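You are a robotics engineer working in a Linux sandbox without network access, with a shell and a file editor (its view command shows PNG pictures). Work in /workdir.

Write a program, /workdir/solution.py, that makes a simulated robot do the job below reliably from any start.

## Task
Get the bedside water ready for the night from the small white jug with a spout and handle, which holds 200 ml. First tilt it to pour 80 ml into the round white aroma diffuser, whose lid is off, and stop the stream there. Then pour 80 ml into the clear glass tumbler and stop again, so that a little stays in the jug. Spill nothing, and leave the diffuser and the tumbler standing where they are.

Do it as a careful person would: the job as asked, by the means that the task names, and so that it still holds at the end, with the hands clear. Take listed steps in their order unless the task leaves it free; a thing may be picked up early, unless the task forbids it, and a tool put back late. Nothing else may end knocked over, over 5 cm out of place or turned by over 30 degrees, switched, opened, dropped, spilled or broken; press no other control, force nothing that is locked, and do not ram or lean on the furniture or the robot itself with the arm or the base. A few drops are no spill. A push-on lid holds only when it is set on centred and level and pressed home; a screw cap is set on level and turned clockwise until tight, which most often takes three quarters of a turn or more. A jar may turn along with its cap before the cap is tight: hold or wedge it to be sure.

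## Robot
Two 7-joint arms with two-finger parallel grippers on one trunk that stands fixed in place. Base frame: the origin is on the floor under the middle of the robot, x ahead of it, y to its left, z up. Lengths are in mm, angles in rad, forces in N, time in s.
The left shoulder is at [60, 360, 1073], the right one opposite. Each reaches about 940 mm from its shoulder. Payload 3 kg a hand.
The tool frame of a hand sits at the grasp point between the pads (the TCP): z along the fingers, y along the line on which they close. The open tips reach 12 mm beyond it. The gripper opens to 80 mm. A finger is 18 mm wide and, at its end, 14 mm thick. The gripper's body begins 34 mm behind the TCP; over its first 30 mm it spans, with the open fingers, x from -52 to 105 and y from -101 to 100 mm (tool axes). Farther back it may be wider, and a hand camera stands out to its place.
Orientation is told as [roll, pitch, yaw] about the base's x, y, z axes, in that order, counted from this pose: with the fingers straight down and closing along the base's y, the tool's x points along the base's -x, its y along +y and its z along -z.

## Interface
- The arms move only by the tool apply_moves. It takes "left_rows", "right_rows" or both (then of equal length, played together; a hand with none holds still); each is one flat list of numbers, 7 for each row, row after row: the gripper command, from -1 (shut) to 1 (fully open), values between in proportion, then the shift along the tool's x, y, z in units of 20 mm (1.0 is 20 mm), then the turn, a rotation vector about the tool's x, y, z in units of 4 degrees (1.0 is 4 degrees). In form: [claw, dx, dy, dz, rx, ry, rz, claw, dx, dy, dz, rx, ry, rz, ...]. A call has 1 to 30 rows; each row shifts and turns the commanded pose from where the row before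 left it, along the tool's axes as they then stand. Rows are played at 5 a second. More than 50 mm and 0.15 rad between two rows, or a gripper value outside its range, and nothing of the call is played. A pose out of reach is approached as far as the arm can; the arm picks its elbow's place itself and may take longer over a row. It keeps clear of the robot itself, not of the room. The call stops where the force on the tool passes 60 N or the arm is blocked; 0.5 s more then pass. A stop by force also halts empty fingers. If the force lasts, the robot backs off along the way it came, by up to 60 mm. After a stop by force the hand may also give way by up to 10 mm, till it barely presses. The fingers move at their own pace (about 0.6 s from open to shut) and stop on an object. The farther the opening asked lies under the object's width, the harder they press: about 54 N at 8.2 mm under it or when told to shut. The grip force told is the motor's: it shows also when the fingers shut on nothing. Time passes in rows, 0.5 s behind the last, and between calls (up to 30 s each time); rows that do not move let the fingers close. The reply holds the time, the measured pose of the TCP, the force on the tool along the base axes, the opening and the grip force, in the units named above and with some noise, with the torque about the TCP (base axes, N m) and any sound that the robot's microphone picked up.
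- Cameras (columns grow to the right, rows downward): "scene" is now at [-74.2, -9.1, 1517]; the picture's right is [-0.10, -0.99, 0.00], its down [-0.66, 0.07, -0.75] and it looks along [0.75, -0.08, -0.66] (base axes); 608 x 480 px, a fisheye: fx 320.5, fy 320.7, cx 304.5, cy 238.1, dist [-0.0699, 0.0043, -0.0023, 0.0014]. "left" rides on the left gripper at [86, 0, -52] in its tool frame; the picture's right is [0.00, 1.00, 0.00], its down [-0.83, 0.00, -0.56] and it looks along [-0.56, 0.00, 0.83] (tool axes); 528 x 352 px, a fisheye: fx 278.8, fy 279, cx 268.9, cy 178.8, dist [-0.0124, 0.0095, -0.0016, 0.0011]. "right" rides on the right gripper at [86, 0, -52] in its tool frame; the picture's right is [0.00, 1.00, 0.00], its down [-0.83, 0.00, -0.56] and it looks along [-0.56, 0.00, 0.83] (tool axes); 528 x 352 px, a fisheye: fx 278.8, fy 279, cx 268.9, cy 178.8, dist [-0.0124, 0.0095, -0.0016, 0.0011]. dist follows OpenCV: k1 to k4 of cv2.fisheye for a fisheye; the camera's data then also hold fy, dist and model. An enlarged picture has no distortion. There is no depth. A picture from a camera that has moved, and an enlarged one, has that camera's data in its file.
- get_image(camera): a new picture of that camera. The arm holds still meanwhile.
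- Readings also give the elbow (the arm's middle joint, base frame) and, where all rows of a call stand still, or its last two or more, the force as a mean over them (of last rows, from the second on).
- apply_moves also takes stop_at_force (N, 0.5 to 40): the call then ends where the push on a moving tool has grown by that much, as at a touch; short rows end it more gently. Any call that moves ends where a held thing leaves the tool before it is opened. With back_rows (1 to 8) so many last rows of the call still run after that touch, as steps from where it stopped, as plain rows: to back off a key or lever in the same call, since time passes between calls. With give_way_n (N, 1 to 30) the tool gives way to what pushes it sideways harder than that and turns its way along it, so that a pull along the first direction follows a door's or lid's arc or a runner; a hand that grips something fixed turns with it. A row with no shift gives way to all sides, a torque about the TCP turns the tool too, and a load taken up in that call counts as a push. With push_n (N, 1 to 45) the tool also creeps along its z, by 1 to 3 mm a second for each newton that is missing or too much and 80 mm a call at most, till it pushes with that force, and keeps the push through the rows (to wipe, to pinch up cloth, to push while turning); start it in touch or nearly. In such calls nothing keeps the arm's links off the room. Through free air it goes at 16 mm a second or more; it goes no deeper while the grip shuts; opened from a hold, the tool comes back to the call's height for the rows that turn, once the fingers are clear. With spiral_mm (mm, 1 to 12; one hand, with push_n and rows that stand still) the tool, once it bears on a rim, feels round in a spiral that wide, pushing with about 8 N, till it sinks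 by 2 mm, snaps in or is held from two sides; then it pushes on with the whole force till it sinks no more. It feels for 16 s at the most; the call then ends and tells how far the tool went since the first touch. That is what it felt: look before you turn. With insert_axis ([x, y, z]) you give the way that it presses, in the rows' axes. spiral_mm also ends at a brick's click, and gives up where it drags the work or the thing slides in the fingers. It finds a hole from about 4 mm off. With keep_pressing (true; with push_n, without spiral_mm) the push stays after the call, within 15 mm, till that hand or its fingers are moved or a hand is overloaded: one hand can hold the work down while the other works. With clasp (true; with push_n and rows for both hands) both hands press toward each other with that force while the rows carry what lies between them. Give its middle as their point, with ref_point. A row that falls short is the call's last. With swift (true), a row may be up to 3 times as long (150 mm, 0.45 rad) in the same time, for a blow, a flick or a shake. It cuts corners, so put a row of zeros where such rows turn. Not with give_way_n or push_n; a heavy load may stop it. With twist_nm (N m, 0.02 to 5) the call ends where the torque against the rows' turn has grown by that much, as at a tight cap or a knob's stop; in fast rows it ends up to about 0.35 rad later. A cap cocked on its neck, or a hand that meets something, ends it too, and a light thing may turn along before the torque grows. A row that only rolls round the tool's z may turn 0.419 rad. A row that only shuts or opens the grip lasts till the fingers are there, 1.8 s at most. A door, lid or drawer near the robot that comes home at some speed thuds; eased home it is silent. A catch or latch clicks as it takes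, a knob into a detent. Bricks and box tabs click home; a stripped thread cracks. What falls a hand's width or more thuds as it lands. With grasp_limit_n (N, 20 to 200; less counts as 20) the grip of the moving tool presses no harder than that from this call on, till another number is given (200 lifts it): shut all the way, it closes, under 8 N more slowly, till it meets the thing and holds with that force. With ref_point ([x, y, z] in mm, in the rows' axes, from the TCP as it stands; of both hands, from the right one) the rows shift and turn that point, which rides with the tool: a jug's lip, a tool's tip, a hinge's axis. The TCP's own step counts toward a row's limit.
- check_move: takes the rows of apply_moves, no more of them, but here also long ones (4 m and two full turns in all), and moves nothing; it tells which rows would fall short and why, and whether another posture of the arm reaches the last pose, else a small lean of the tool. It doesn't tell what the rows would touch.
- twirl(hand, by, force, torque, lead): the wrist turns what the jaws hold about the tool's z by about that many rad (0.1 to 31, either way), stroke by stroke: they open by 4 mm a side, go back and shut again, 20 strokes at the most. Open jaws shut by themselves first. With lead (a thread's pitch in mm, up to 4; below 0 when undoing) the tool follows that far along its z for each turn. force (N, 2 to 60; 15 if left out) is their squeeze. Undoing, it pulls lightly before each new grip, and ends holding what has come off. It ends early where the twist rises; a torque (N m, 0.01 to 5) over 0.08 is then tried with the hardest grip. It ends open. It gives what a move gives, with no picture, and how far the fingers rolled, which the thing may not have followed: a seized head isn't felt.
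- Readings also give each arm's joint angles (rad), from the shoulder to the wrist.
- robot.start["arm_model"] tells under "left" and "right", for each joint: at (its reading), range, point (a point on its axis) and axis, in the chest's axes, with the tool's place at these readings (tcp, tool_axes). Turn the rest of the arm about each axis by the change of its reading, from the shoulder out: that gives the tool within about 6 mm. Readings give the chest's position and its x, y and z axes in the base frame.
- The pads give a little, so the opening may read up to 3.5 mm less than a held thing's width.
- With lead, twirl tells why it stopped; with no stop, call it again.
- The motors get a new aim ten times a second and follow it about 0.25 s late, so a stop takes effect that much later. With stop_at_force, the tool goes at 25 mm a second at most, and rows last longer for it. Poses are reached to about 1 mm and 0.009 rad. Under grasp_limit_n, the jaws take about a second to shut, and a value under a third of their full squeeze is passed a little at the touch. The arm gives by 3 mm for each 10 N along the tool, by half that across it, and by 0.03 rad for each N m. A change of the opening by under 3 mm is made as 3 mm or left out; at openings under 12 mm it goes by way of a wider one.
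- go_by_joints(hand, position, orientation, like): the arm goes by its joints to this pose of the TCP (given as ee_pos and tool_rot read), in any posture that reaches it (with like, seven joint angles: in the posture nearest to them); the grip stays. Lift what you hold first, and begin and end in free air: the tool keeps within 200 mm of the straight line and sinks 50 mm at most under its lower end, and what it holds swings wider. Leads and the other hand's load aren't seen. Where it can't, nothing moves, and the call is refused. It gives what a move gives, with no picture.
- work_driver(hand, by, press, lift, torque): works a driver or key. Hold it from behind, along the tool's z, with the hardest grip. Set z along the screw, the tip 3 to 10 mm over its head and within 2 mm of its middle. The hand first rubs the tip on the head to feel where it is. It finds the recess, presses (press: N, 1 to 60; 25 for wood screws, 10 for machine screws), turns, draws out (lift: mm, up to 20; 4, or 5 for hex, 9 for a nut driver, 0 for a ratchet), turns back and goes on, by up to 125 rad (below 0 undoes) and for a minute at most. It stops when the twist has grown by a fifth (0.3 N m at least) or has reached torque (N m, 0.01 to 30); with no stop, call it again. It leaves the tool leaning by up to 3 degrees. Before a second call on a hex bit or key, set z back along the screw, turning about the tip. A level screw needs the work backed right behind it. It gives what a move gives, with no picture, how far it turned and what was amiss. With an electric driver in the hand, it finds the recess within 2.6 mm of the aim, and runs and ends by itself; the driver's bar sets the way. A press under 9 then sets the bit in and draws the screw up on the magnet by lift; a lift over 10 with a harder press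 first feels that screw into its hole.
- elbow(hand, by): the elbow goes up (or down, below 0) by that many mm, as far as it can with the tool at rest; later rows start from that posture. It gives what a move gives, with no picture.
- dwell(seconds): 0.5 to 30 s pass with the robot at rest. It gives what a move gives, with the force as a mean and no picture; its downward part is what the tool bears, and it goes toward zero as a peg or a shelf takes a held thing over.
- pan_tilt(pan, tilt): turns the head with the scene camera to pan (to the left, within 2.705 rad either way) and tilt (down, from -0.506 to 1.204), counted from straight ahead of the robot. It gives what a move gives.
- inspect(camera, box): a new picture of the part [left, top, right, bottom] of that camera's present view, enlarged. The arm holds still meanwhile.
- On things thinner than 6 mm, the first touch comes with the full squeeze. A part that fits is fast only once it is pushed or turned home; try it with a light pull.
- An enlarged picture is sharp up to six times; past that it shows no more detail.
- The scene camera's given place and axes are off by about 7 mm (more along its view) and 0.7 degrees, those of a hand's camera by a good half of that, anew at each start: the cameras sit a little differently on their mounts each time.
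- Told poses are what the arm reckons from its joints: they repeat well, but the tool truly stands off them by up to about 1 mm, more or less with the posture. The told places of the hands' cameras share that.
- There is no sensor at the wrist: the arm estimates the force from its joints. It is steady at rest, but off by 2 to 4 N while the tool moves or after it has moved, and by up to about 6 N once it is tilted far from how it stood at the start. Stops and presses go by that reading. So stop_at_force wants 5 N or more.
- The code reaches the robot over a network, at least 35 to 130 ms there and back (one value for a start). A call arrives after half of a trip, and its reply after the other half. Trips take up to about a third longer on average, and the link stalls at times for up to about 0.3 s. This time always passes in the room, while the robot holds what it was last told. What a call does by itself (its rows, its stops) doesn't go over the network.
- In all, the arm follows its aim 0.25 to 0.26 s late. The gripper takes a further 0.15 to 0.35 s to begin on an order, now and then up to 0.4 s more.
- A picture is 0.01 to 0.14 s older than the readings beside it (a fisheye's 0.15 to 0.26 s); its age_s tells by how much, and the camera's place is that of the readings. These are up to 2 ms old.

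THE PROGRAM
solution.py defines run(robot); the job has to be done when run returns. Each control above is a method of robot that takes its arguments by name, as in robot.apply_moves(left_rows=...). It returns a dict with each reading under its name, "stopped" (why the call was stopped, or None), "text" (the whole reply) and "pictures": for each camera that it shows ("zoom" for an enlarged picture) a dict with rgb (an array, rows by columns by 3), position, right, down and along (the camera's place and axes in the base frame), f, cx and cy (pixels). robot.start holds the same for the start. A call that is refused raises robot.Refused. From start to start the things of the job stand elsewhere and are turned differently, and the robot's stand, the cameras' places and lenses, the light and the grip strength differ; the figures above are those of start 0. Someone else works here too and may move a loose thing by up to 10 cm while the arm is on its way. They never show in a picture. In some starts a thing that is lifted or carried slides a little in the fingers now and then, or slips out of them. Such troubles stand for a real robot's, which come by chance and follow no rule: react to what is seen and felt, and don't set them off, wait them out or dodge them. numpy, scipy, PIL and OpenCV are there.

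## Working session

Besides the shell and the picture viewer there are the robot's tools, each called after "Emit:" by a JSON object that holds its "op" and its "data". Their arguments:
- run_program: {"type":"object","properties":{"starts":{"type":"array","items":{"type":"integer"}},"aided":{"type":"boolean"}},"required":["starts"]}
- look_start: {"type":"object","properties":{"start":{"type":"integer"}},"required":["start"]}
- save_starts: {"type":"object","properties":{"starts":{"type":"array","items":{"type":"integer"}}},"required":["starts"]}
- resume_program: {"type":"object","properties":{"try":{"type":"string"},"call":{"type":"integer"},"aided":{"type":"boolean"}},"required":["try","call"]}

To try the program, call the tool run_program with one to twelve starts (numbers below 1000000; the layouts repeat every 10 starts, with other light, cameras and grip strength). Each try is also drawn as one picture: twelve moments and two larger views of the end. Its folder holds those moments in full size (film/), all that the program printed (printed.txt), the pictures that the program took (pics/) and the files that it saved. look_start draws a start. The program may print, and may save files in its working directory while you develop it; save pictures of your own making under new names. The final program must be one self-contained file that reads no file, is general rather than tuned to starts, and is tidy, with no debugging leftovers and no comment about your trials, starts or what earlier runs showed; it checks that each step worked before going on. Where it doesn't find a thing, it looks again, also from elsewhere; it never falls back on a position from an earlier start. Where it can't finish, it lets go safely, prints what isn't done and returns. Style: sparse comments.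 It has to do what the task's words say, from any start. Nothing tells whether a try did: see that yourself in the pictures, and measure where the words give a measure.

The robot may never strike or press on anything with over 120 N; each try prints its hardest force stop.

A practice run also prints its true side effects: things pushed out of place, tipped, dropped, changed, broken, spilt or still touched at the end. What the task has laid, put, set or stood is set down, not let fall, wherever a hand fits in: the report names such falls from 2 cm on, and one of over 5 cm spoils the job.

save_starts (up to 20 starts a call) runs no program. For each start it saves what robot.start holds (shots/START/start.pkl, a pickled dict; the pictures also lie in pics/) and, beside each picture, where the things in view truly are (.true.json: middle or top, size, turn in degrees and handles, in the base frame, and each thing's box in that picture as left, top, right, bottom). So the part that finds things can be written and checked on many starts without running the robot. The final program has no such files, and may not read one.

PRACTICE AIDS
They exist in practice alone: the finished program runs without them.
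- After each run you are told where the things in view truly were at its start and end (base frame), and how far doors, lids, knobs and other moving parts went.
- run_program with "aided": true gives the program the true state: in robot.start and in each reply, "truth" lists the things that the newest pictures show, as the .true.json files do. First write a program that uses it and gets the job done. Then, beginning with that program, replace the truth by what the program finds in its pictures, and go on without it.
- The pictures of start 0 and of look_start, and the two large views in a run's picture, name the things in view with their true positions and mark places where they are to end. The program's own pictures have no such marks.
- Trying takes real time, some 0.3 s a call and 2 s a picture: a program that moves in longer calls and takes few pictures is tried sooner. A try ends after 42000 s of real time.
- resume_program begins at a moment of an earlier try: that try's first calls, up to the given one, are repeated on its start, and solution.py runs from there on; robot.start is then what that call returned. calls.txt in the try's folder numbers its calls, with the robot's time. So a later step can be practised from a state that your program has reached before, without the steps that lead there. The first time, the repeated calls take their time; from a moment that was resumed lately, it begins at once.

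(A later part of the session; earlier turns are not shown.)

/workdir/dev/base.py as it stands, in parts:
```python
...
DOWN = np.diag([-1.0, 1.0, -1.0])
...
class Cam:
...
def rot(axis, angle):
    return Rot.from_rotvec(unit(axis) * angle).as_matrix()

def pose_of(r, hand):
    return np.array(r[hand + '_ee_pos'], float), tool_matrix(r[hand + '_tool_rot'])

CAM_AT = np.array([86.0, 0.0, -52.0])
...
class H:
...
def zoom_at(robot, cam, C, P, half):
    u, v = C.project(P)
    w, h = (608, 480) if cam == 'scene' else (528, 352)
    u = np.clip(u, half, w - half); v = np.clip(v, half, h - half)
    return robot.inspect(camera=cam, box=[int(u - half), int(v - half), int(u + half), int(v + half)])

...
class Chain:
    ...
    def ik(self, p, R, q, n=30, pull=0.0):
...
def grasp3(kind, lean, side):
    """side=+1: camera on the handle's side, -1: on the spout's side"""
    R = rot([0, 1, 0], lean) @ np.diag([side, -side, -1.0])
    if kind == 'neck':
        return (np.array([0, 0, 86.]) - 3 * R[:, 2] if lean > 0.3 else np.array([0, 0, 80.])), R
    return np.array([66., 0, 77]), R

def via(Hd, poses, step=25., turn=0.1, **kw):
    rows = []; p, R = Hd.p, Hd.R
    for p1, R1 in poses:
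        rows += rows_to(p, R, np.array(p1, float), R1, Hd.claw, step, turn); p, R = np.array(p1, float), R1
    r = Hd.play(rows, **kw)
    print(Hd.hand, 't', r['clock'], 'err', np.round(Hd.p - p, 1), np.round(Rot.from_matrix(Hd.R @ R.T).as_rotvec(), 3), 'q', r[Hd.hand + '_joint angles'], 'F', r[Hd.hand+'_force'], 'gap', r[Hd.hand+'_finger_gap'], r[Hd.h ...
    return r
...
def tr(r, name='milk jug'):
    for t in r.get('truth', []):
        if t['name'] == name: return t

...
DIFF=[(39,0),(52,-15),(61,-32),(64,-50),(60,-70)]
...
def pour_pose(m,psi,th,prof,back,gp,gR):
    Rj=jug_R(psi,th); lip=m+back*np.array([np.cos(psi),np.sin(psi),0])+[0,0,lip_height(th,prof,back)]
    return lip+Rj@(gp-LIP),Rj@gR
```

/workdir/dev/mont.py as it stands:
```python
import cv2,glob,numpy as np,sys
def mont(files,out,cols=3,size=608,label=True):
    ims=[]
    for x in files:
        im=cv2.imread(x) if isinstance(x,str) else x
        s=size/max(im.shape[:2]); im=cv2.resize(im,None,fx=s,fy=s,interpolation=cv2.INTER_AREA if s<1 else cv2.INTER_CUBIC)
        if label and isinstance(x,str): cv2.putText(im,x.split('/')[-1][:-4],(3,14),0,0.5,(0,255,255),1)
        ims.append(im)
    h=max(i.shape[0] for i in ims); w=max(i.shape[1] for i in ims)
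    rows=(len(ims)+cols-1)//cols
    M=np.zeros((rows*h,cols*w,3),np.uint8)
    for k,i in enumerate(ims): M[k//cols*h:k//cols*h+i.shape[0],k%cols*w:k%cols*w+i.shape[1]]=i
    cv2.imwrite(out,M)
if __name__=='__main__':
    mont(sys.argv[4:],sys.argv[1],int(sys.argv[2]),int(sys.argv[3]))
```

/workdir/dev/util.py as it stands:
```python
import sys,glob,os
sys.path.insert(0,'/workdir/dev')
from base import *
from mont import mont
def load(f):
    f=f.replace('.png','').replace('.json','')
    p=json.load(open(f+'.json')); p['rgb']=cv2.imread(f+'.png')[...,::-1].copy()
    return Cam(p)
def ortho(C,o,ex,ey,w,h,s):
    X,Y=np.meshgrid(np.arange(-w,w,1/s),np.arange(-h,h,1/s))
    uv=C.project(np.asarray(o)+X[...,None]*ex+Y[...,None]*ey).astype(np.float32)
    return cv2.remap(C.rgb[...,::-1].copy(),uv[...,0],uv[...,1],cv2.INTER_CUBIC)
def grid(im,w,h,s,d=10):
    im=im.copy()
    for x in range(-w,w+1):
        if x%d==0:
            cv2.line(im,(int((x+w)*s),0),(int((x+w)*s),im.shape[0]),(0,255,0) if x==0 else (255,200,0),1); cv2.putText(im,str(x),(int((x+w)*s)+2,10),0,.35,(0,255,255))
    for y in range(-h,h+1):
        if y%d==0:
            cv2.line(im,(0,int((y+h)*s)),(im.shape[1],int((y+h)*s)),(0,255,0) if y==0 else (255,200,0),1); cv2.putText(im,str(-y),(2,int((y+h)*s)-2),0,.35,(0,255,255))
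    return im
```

View /workdir/pics/z.png

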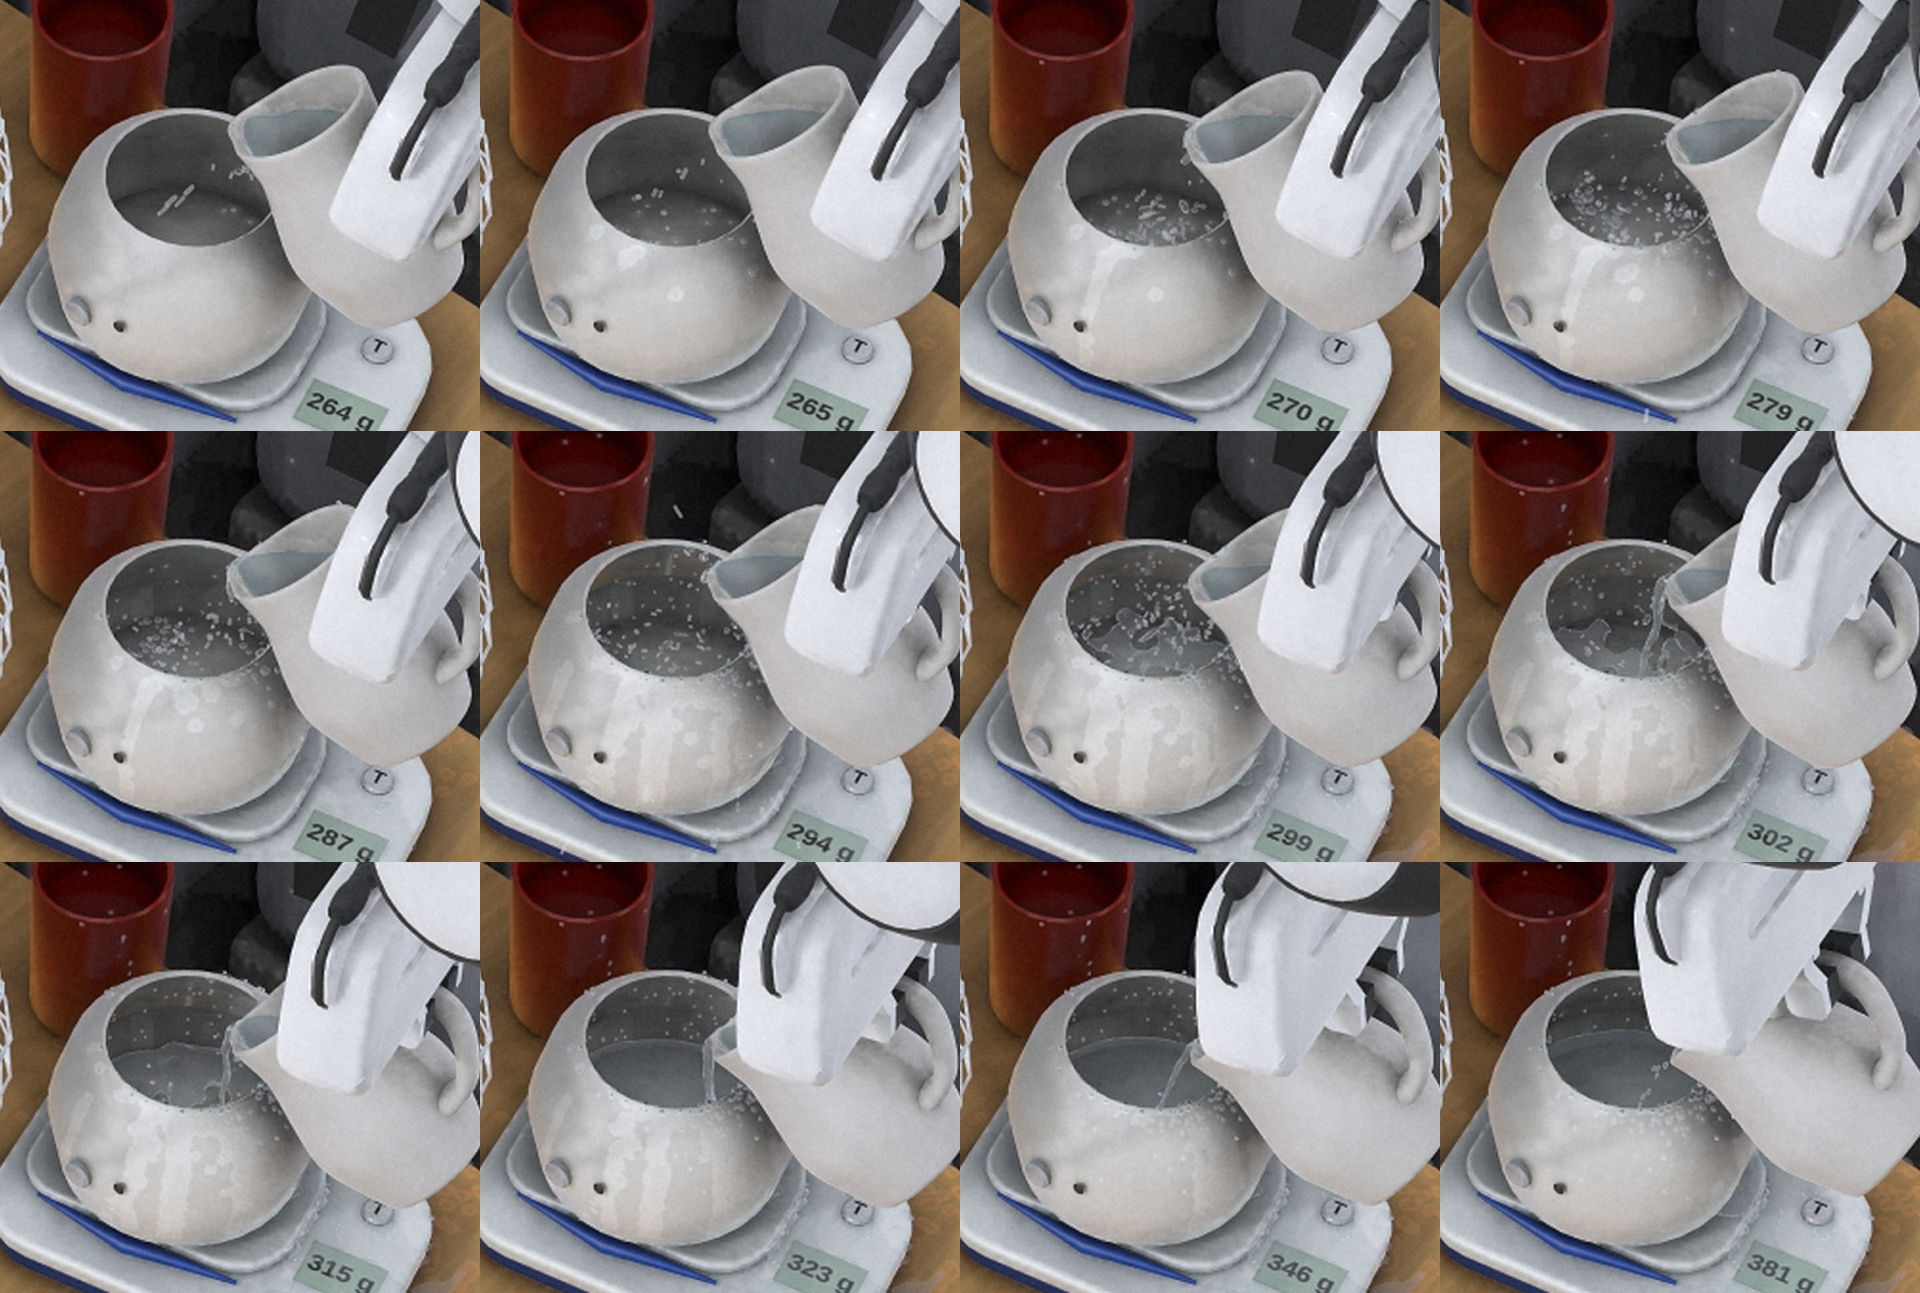

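```bash
cd /workdir; head -45 runs/007_start0/calls.txt | tail -10; ls -la --time-style=full-iso runs/007_start0/pics | sed -n '4p;50p;100p;$p'; ls -la --time-style=full-iso runs/007_start0/ ; cat >> dev/base.py <<'E'

def eye_pose(target, az, el, d, flip=False):
    dv=-np.array([np.cos(az)*np.cos(el),np.sin(az)*np.cos(el),np.sin(el)])
    R=rot([0,0,1],az-np.pi)@rot([0,1,0],-(np.radians(55.8)-el))@DOWN
    return np.asarray(target)-dv*d-R@CAM_AT, R
E
cat > dev/k4.py <<'E'
from k1 import *
st=pickle.load(open(f'/workdir/shots/0/start.pkl','rb')); ch=Chain(st,'left')
for az in [140,150,160,170]:
  for el in [10,20,30]:
    p,R=eye_pose([620,-230,630],np.radians(az),np.radians(el),380)
    q,e=ch.ik(p,R,ch.at,n=60,pull=.3); print(az,el,p,q,round(e))
E
cd dev; python3 k4.py
```

```text
36 47.8 s get_image
37 47.9 s inspect
38 47.9 s get_image
39 52.8 s apply_moves
40 54.6 s apply_moves
41 54.6 s inspect
42 57.2 s dwell
43 57.2 s inspect
44 58.6 s apply_moves
45 58.6 s inspect
-rw-r--r-- 1 agent agent    198 1970-01-01 00:00:00.000000000 +0000 044_zoom.json
-rw-r--r-- 1 agent agent    197 1970-01-01 00:00:00.000000000 +0000 096_zoom.json
-rw-r--r-- 1 agent agent 591304 1970-01-01 00:00:00.000000000 +0000 123_zoom.png
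total 1344
drwxr-xr-x 4 agent agent    4096 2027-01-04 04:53:06.413680528 +0000 .
drwxr-xr-x 8 agent agent    4096 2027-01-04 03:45:58.377510632 +0000 ..
-rw-r--r-- 1 agent agent    2068 1970-01-01 00:00:00.000000000 +0000 calls.txt
drwxr-xr-x 2 agent agent    4096 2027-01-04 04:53:06.401680528 +0000 film
-rw-r--r-- 1 agent agent 1329933 1970-01-01 00:00:00.000000000 +0000 film.png
drwxr-xr-x 2 agent agent    4096 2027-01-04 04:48:00.596437332 +0000 pics
-rw-r--r-- 1 agent agent    8312 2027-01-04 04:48:00.605667630 +0000 printed.txt
-rw-r--r-- 1 agent agent    9158 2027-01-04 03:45:58.385014181 +0000 solution.py
140 10 [407.81 -51.95 721.39] [ 1.26  0.94 -0.29  2.4   0.13 -0.58  0.36] 177
140 20 [423.19 -64.86 768.1 ] [ 1.06  0.7  -0.13  2.4   0.16 -0.56  0.13] 0
140 30 [444.55 -82.78 810.61] [ 1.06  0.54 -0.25  2.31 -0.37 -0.15  0.55] 0
150 10 [380.12 -91.5  721.39] [ 1.67  1.04 -0.51  2.32  0.33 -0.58  0.66] 49
150 20 [ 397.51 -101.54  768.1 ] [ 1.44  0.75 -0.34  2.33  0.42 -0.42  0.3 ] 0
150 30 [ 421.65 -115.48  810.61] [ 1.02  0.55 -0.2   2.16 -1.11  0.05  1.45] 0
160 10 [ 359.71 -135.26  721.39] [ 1.95  1.14 -0.65  2.19  0.59 -0.35  0.78] 0
160 20 [ 378.58 -142.13  768.1 ] [ 1.83  0.88 -0.73  2.25 -0.03 -0.18  1.09] 0
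160 30 [ 404.78 -151.67  810.61] [ 1.    0.57 -0.06  2.08 -1.06  0.25  1.61] 0
170 10 [ 347.22 -181.9   721.39] [ 2.11  1.24 -0.86  2.07  0.13 -0.01  1.45] 0
170 20 [ 366.99 -185.39  768.1 ] [ 1.81  0.88 -0.73  2.07 -0.43  0.09  1.62] 0
170 30 [ 394.45 -190.23  810.61] [ 1.14  0.62 -0.12  1.97 -0.83  0.37  1.64] 0
```

```bash
cd /workdir; for r in runs/00[3-7]*; do echo $r $(stat -c %y $r/solution.py | cut -c12-19) $(stat -c %y $r/printed.txt | cut -c12-19) $(stat -c %y $r/film | cut -c12-19) calls $(wc -l < $r/calls.txt) pics $(ls $r/pics/*.png | wc -l); done; stat -c '%n %z' runs/007_start0/pics/*.png | cut -c22-58 | tr '\n' ';'; echo;  stat -c '%n %z' runs/006_start0/pics/*.png | cut -c22-58 | tr '\n' ';'
```

```text
runs/003_start0 03:29:03 03:29:05 03:29:11 calls 2 pics 4
runs/004_start0 03:30:08 03:32:02 03:32:10 calls 20 pics 11
runs/005_start0 03:35:43 03:36:09 03:36:19 calls 29 pics 25
runs/006_start0 03:42:30 03:43:51 03:44:18 calls 37 pics 23
runs/007_start0 03:45:58 04:48:00 04:53:06 calls 107 pics 36
044_zoom.png 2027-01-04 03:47:08.5273;045_scene.png 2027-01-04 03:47:09.615;049_zoom.png 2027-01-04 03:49:04.2003;051_zoom.png 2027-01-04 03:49:30.2008;053_zoom.png 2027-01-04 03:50:04.4144;056_zoom.png 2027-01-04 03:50:56.4985;058_zoom.png 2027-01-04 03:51:28.9779;060_zoom.png 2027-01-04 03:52:52.2132;062_zoom.png 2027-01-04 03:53:28.6042;065_zoom.png 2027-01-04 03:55:29.1912;067_zoom.png 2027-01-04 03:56:27.5903;069_zoom.png 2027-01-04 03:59:21.9296;071_zoom.png 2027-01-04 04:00:28.4066;074_zoom.png 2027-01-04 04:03:24.0101;076_zoom.png 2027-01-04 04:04:35.8861;078_zoom.png 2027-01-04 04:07:32.5506;080_zoom.png 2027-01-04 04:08:44.4612;083_zoom.png 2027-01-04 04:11:50.2284;085_zoom.png 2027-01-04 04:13:20.7261;087_zoom.png 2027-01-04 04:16:10.1205;089_zoom.png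 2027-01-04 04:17:01.1659;092_zoom.png 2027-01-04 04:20:03.3319;094_zoom.png 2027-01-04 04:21:12.0475;096_zoom.png 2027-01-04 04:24:03.3534;098_zoom.png 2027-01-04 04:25:09.7388;101_zoom.png 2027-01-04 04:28:04.5229;103_zoom.png 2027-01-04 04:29:04.8238;105_zoom.png 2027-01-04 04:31:40.8943;107_zoom.png 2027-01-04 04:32:40.5794;110_zoom.png 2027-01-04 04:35:27.6729;112_zoom.png 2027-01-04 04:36:33.0511;114_zoom.png 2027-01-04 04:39:43.9639;116_zoom.png 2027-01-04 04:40:58.0845;119_zoom.png 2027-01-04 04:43:50.3701;121_zoom.png 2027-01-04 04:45:02.1159;123_zoom.png 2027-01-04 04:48:00.5964;
000_left.png 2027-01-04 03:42:30.7665;000_right.png 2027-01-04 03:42:30.766;000_scene.png 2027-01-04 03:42:30.765;009_right.png 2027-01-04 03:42:50.011;011_right.png 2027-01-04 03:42:53.612;012_scene.png 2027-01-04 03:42:54.588;013_zoom.png 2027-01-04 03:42:55.5829;017_right.png 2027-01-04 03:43:06.814;018_scene.png 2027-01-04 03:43:07.678;019_zoom.png 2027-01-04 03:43:08.4786;023_scene.png 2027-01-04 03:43:14.328;024_zoom.png 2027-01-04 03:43:15.1299;026_right.png 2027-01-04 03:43:19.109;028_right.png 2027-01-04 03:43:21.654;031_right.png 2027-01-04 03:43:26.363;032_scene.png 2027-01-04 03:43:27.333;033_zoom.png 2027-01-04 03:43:28.1822;035_right.png 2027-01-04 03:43:31.127;036_scene.png 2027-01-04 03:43:32.007;037_zoom.png 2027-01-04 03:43:32.8453;040_right.png 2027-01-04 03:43:50.882;041_scene.png 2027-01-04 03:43:51.751;042_zoom.png 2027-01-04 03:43:52.6421;
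```

```bash
cd /workdir; cat > dev/e5.py <<'E'
def run(robot):
    Rh=H(robot,'right'); Rh.claw=-1
    m=np.array([634,-213,621.]); psi=np.radians(230)
    r=robot.get_image(camera='scene'); C=Cam(r['pictures']['scene'])
    def inhand(r):
        t=tr(r); print(r['clock'],t)
        p,R=pose_of(r,'right'); h=np.array([np.cos(psi),np.sin(psi),0])
        lean=np.degrees(np.arctan2(-R[:,2]@h,-R[2,2]))+t['tilt']; print('lean',lean)
        return grasp3('handle',np.radians(lean),1)
    gp,gR=inhand(r)
    PP=lambda th:pour_pose(m,psi,np.radians(th),DIFF,14,gp,gR)
    up=lambda a:(a[0]+[0,0,3],a[1])
    via(Rh,[up(PP(th)) for th in [18,22,26,29,31]],turn=.1,step=25)
    r=zoom_at(robot,'scene',C,m+[-30,-20,-20],45); gp,gR=inhand(r)
    via(Rh,[up(PP(th)) for th in [33,36,40,44,48,52,55,57]],turn=.1,step=25)
    for k in range(3):
        r=zoom_at(robot,'scene',C,m+[-30,-20,-20],45); inhand(r)
        if k<2: time.sleep(0.4)
    via(Rh,[up(PP(th)) for th in [54,50,45,40,35,30]],turn=.1,step=25)
    r=zoom_at(robot,'scene',C,m+[-30,-20,-20],45); inhand(r)
    r=zoom_at(robot,'scene',C,m+[-30,-20,-20],80)
E
cat dev/base.py dev/e5.py > solution.py
```

```text
(no output)
```

Emit:
{"op": "resume_program", "data": {"try": "runs/007_start0", "call": 39, "aided": true}}

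```text
start 0: the program crashed; ended at 53 s after 1 calls; force stops 0; side effects: milk jug is still touched; picture: runs/008_start0/film.png
truly, at the start (base frame, mm): milk jug middle [459.0, -158.0, 550.0], turned 40.0 degrees; aroma diffuser middle [634.0, -213.0, 576.0], turned -140.0 degrees; tumbler middle [390.0, -72.0, 546.0], turned 136.0 degrees; fan head middle [614.0, -18.0, 722.0], turned to -0.0 degrees (shut 0.0, open 25.0); fan rotor middle [626.0, -33.0, 722.0], turned to -0.0 degrees (shut 0.0, open 360.0); parcel scale tare button middle [596.0, -302.0, 524.0], slid to -0.0 (shut 0.0, open 3.0); desk fan plug middle [642.0, 169.0, 590.0], turned -50.0 degrees; fan high button middle [514.0, -2.0, 523.0], slid to -0.0 (shut 0.0, open 3.0); fan low button middle [509.0, 20.0, 523.0], slid to -0.0 (shut 0.0, open 3.0); parcel scale middle [615.0, -226.0, 516.0], turned -126.0 degrees; desk fan middle [563.0, 25.0, 589.0], turned 40.0 degrees; fan off button middle [508.0, 45.0, 523.0], slid to -0.0 (shut 0.0, open 3.0); desk fan cord middle [604.0, 147.0, 517.0]; jar candle middle [769.0, -198.0, 548.0], turned -140.0 degrees; diffuser lid middle [701.0, -9.0, 520.0], turned -140.0 degrees
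truly, at the end (base frame, mm): milk jug middle [581.0, -275.0, 704.0], turned -129.0 degrees; aroma diffuser middle [634.0, -213.0, 576.0], turned -140.0 degrees; tumbler middle [390.0, -72.0, 546.0], turned 136.0 degrees; parcel scale tare button middle [596.0, -302.0, 524.0], slid to -0.0 (shut 0.0, open 3.0); parcel scale middle [615.0, -226.0, 516.0], turned -126.0 degrees; fan rotor middle [626.0, -33.0, 722.0], turned to -0.0 degrees (shut 0.0, open 360.0); fan head middle [614.0, -18.0, 722.0], turned to -0.0 degrees (shut 0.0, open 25.0); jar candle middle [769.0, -198.0, 548.0], turned -140.0 degrees; pendant light switch rocker middle [524.0, 409.0, 1243.0], turned to -7.0 degrees (shut -7.0, open 7.0); top bedside drawer middle [509.0, -182.0, 383.0], slid to 41.3 (shut 0.0, open 292.0); diffuser lid middle [701.0, -9.0, 520.0], turned -140.0 degrees; desk fan middle [563.0, 25.0, 589.0], turned 40.0 degrees; fan off button middle [508.0, 45.0, 523.0], slid to -0.0 (shut 0.0, open 3.0); desk fan plug middle [642.0, 169.0, 590.0], turned -50.0 degrees
truly, parts that move: fan head turns from 0 (shut) to 25 (open) degrees: -0 at the start, -0 to -0 on the way, -0 at the end; fan rotor turns from 0 (shut) to 360 (open) degrees: -0 at the start, -0 to -0 on the way, -0 at the end; parcel scale tare button slides from 0 (shut) to 3 (open) mm: -0 at the start, -0 to -0 on the way, -0 at the end; fan high button slides from 0 (shut) to 3 (open) mm: -0 at the start, -0 to -0 on the way, -0 at the end; fan low button slides from 0 (shut) to 3 (open) mm: -0 at the start, -0 to -0 on the way, -0 at the end; fan off button slides from 0 (shut) to 3 (open) mm: -0 at the start, -0 to -0 on the way, -0 at the end; aroma diffuser power button slides from 0 (shut) to 3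 (open) mm: -0 at the start, -0 to -0 on the way, -0 at the end; top bedside drawer slides from 0 (shut) to 292 (open) mm: 41.3 at the start, 41.3 to 41.3 on the way, 41.3 at the end
Traceback (most recent call last):
  File "solution.py", line 198, in run
    gp,gR=inhand(r)
          ~~~~~~^^^
  File "solution.py", line 194, in inhand
    t=tr(r); print(r['clock'],t)
                   ~^^^^^^^^^
KeyError: 'clock'
```

```bash
cd /workdir; sed -i "s/t=tr(r); print(r\['clock'\],t)/t=tr(r); print(Rh.r.get('clock'),t)/; s/p,R=pose_of(r,'right'); h=/R=Rh.R; h=/" dev/e5.py; cat dev/base.py dev/e5.py > solution.py
```

```text
(no output)
```

Emit:
{"op": "resume_program", "data": {"try": "runs/007_start0", "call": 39, "aided": true}}

```text
start 0: the program ran to its end; ended at 60 s after 10 calls; force stops 0; side effects: milk jug is still touched; picture: runs/009_start0/film.png
truly, at the start (base frame, mm): milk jug middle [459.0, -158.0, 550.0], turned 40.0 degrees; aroma diffuser middle [634.0, -213.0, 576.0], turned -140.0 degrees; tumbler middle [390.0, -72.0, 546.0], turned 136.0 degrees; fan head middle [614.0, -18.0, 722.0], turned to -0.0 degrees (shut 0.0, open 25.0); fan rotor middle [626.0, -33.0, 722.0], turned to -0.0 degrees (shut 0.0, open 360.0); parcel scale tare button middle [596.0, -302.0, 524.0], slid to -0.0 (shut 0.0, open 3.0); desk fan plug middle [642.0, 169.0, 590.0], turned -50.0 degrees; fan high button middle [514.0, -2.0, 523.0], slid to -0.0 (shut 0.0, open 3.0); fan low button middle [509.0, 20.0, 523.0], slid to -0.0 (shut 0.0, open 3.0); parcel scale middle [615.0, -226.0, 516.0], turned -126.0 degrees; desk fan middle [563.0, 25.0, 589.0], turned 40.0 degrees; fan off button middle [508.0, 45.0, 523.0], slid to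 -0.0 (shut 0.0, open 3.0); desk fan cord middle [604.0, 147.0, 517.0]; jar candle middle [769.0, -198.0, 548.0], turned -140.0 degrees; diffuser lid middle [701.0, -9.0, 520.0], turned -140.0 degrees
truly, at the end (base frame, mm): milk jug middle [577.0, -281.0, 672.0], turned -130.0 degrees; aroma diffuser middle [634.0, -213.0, 576.0], turned -140.0 degrees; tumbler middle [390.0, -72.0, 546.0], turned 136.0 degrees; parcel scale tare button middle [596.0, -302.0, 524.0], slid to -0.0 (shut 0.0, open 3.0); aroma diffuser power button middle [601.0, -157.0, 576.0], slid to -0.0 (shut 0.0, open 3.0); parcel scale middle [615.0, -226.0, 516.0], turned -126.0 degrees; fan rotor middle [626.0, -33.0, 722.0], turned to -0.0 degrees (shut 0.0, open 360.0); fan head middle [614.0, -18.0, 722.0], turned to -0.0 degrees (shut 0.0, open 25.0); jar candle middle [769.0, -198.0, 548.0], turned -140.0 degrees; pendant light switch rocker middle [524.0, 409.0, 1243.0], turned to -7.0 degrees (shut -7.0, open 7.0); top bedside drawer middle [509.0, -182.0, 383.0], slid to 41.3 (shut 0.0, open 292.0); fan high button middle [514.0, -2.0, 523.0], slid to -0.0 (shut 0.0, open 3.0); fan low button middle [509.0, 20.0, 523.0], slid to -0.0 (shut 0.0, open 3.0); diffuser lid middle [701.0, -9.0, 520.0], turned -140.0 degrees; desk fan middle [563.0, 25.0, 589.0], turned 40.0 degrees; fan off button middle [508.0, 45.0, 523.0], slid to -0.0 (shut 0.0, open 3.0)
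truly, parts that move: fan head turns from 0 (shut) to 25 (open) degrees: -0 at the start, -0 to -0 on the way, -0 at the end; fan rotor turns from 0 (shut) to 360 (open) degrees: -0 at the start, -0 to -0 on the way, -0 at the end; parcel scale tare button slides from 0 (shut) to 3 (open) mm: -0 at the start, -0 to -0 on the way, -0 at the end; fan high button slides from 0 (shut) to 3 (open) mm: -0 at the start, -0 to -0 on the way, -0 at the end; fan low button slides from 0 (shut) to 3 (open) mm: -0 at the start, -0 to -0 on the way, -0 at the end; fan off button slides from 0 (shut) to 3 (open) mm: -0 at the start, -0 to -0 on the way, -0 at the end; aroma diffuser power button slides from 0 (shut) to 3 (open) mm: -0 at the start, -0 to -0 on the way, -0 at the end; top bedside drawer slides from 0 (shut) to 292 (open) mm: 41.3 at the start, 41.3 to 41.3 on the way, 41.3 at the end
52.7 {'name': 'milk jug', 'centre': [578.0, -279.0, 700.0], 'size': [115.0, 75.0, 100.0], 'yaw': -130.0, 'tilt': 22, 'foot_top_z': [632.0, 768.0], 'handles': [[549.0, -313.0, 733.0]]}
lean 50.36132496602578
right t 54.5 err [ 0.4  0.1 -0.5] [-0.001 -0.005  0.004] q [-0.443, 0.744, 0.328, 2.346, -0.754, -0.115, -0.339] F [1.0, 1.1, -4.9] gap 12.3 54.0
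54.5 {'name': 'milk jug', 'centre': [577.0, -280.0, 671.0], 'size': [115.0, 75.0, 100.0], 'yaw': -130.0, 'tilt': 31, 'foot_top_z': [598.0, 744.0], 'handles': [[553.0, -310.0, 710.0]]}
lean 50.48174961631655
right t 56.7 err [-0.5  0.3  0.8] [ 0.003  0.    -0.003] q [-0.216, 0.691, 0.323, 2.147, -0.639, 0.492, -0.236] F [0.5, 1.1, -4.1] gap 12.3 54.5
56.7 {'name': 'milk jug', 'centre': [577.0, -279.0, 668.0], 'size': [115.0, 75.0, 100.0], 'yaw': -130.0, 'tilt': 57, 'foot_top_z': [592.0, 743.0], 'handles': [[566.0, -292.0, 720.0]]}
lean 50.58319871681683
56.7 {'name': 'milk jug', 'centre': [577.0, -279.0, 667.0], 'size': [115.0, 75.0, 100.0], 'yaw': -130.0, 'tilt': 57, 'foot_top_z': [592.0, 743.0], 'handles': [[566.0, -293.0, 720.0]]}
lean 50.58319871681683
56.7 {'name': 'milk jug', 'centre': [577.0, -279.0, 668.0], 'size': [115.0, 75.0, 100.0], 'yaw': -130.0, 'tilt': 57, 'foot_top_z': [592.0, 743.0], 'handles': [[566.0, -293.0, 720.0]]}
lean 50.58319871681683
right t 59.6 err [ 0.5 -0.8 -0.2] [-0.007  0.003  0.003] q [-0.461, 0.747, 0.339, 2.347, -0.747, -0.122, -0.353] F [0.1, 1.5, -4.1] gap 12.3 53.2
59.6 {'name': 'milk jug', 'centre': [577.0, -282.0, 672.0], 'size': [115.0, 75.0, 100.0], 'yaw': -130.0, 'tilt': 31, 'foot_top_z': [599.0, 744.0], 'handles': [[552.0, -311.0, 711.0]]}
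lean 51.05377920667381
```

```bash
cd /workdir; r=$(ls -d runs/* | tail -1); cat $r/printed.txt | cut -c1-220; python3 dev/mont.py pics/z.png 3 608 $(ls $r/pics/*zoom.png | tail -6)
```

```text
52.7 {'name': 'milk jug', 'centre': [578.0, -279.0, 700.0], 'size': [115.0, 75.0, 100.0], 'yaw': -130.0, 'tilt': 22, 'foot_top_z': [632.0, 768.0], 'handles': [[549.0, -313.0, 733.0]]}
lean 50.36132496602578
right t 54.5 err [ 0.4  0.1 -0.5] [-0.001 -0.005  0.004] q [-0.443, 0.744, 0.328, 2.346, -0.754, -0.115, -0.339] F [1.0, 1.1, -4.9] gap 12.3 54.0
54.5 {'name': 'milk jug', 'centre': [577.0, -280.0, 671.0], 'size': [115.0, 75.0, 100.0], 'yaw': -130.0, 'tilt': 31, 'foot_top_z': [598.0, 744.0], 'handles': [[553.0, -310.0, 710.0]]}
lean 50.48174961631655
right t 56.7 err [-0.5  0.3  0.8] [ 0.003  0.    -0.003] q [-0.216, 0.691, 0.323, 2.147, -0.639, 0.492, -0.236] F [0.5, 1.1, -4.1] gap 12.3 54.5
56.7 {'name': 'milk jug', 'centre': [577.0, -279.0, 668.0], 'size': [115.0, 75.0, 100.0], 'yaw': -130.0, 'tilt': 57, 'foot_top_z': [592.0, 743.0], 'handles': [[566.0, -292.0, 720.0]]}
lean 50.58319871681683
56.7 {'name': 'milk jug', 'centre': [577.0, -279.0, 667.0], 'size': [115.0, 75.0, 100.0], 'yaw': -130.0, 'tilt': 57, 'foot_top_z': [592.0, 743.0], 'handles': [[566.0, -293.0, 720.0]]}
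lean 50.58319871681683
56.7 {'name': 'milk jug', 'centre': [577.0, -279.0, 668.0], 'size': [115.0, 75.0, 100.0], 'yaw': -130.0, 'tilt': 57, 'foot_top_z': [592.0, 743.0], 'handles': [[566.0, -293.0, 720.0]]}
lean 50.58319871681683
right t 59.6 err [ 0.5 -0.8 -0.2] [-0.007  0.003  0.003] q [-0.461, 0.747, 0.339, 2.347, -0.747, -0.122, -0.353] F [0.1, 1.5, -4.1] gap 12.3 53.2
59.6 {'name': 'milk jug', 'centre': [577.0, -282.0, 672.0], 'size': [115.0, 75.0, 100.0], 'yaw': -130.0, 'tilt': 31, 'foot_top_z': [599.0, 744.0], 'handles': [[552.0, -311.0, 711.0]]}
lean 51.05377920667381
```

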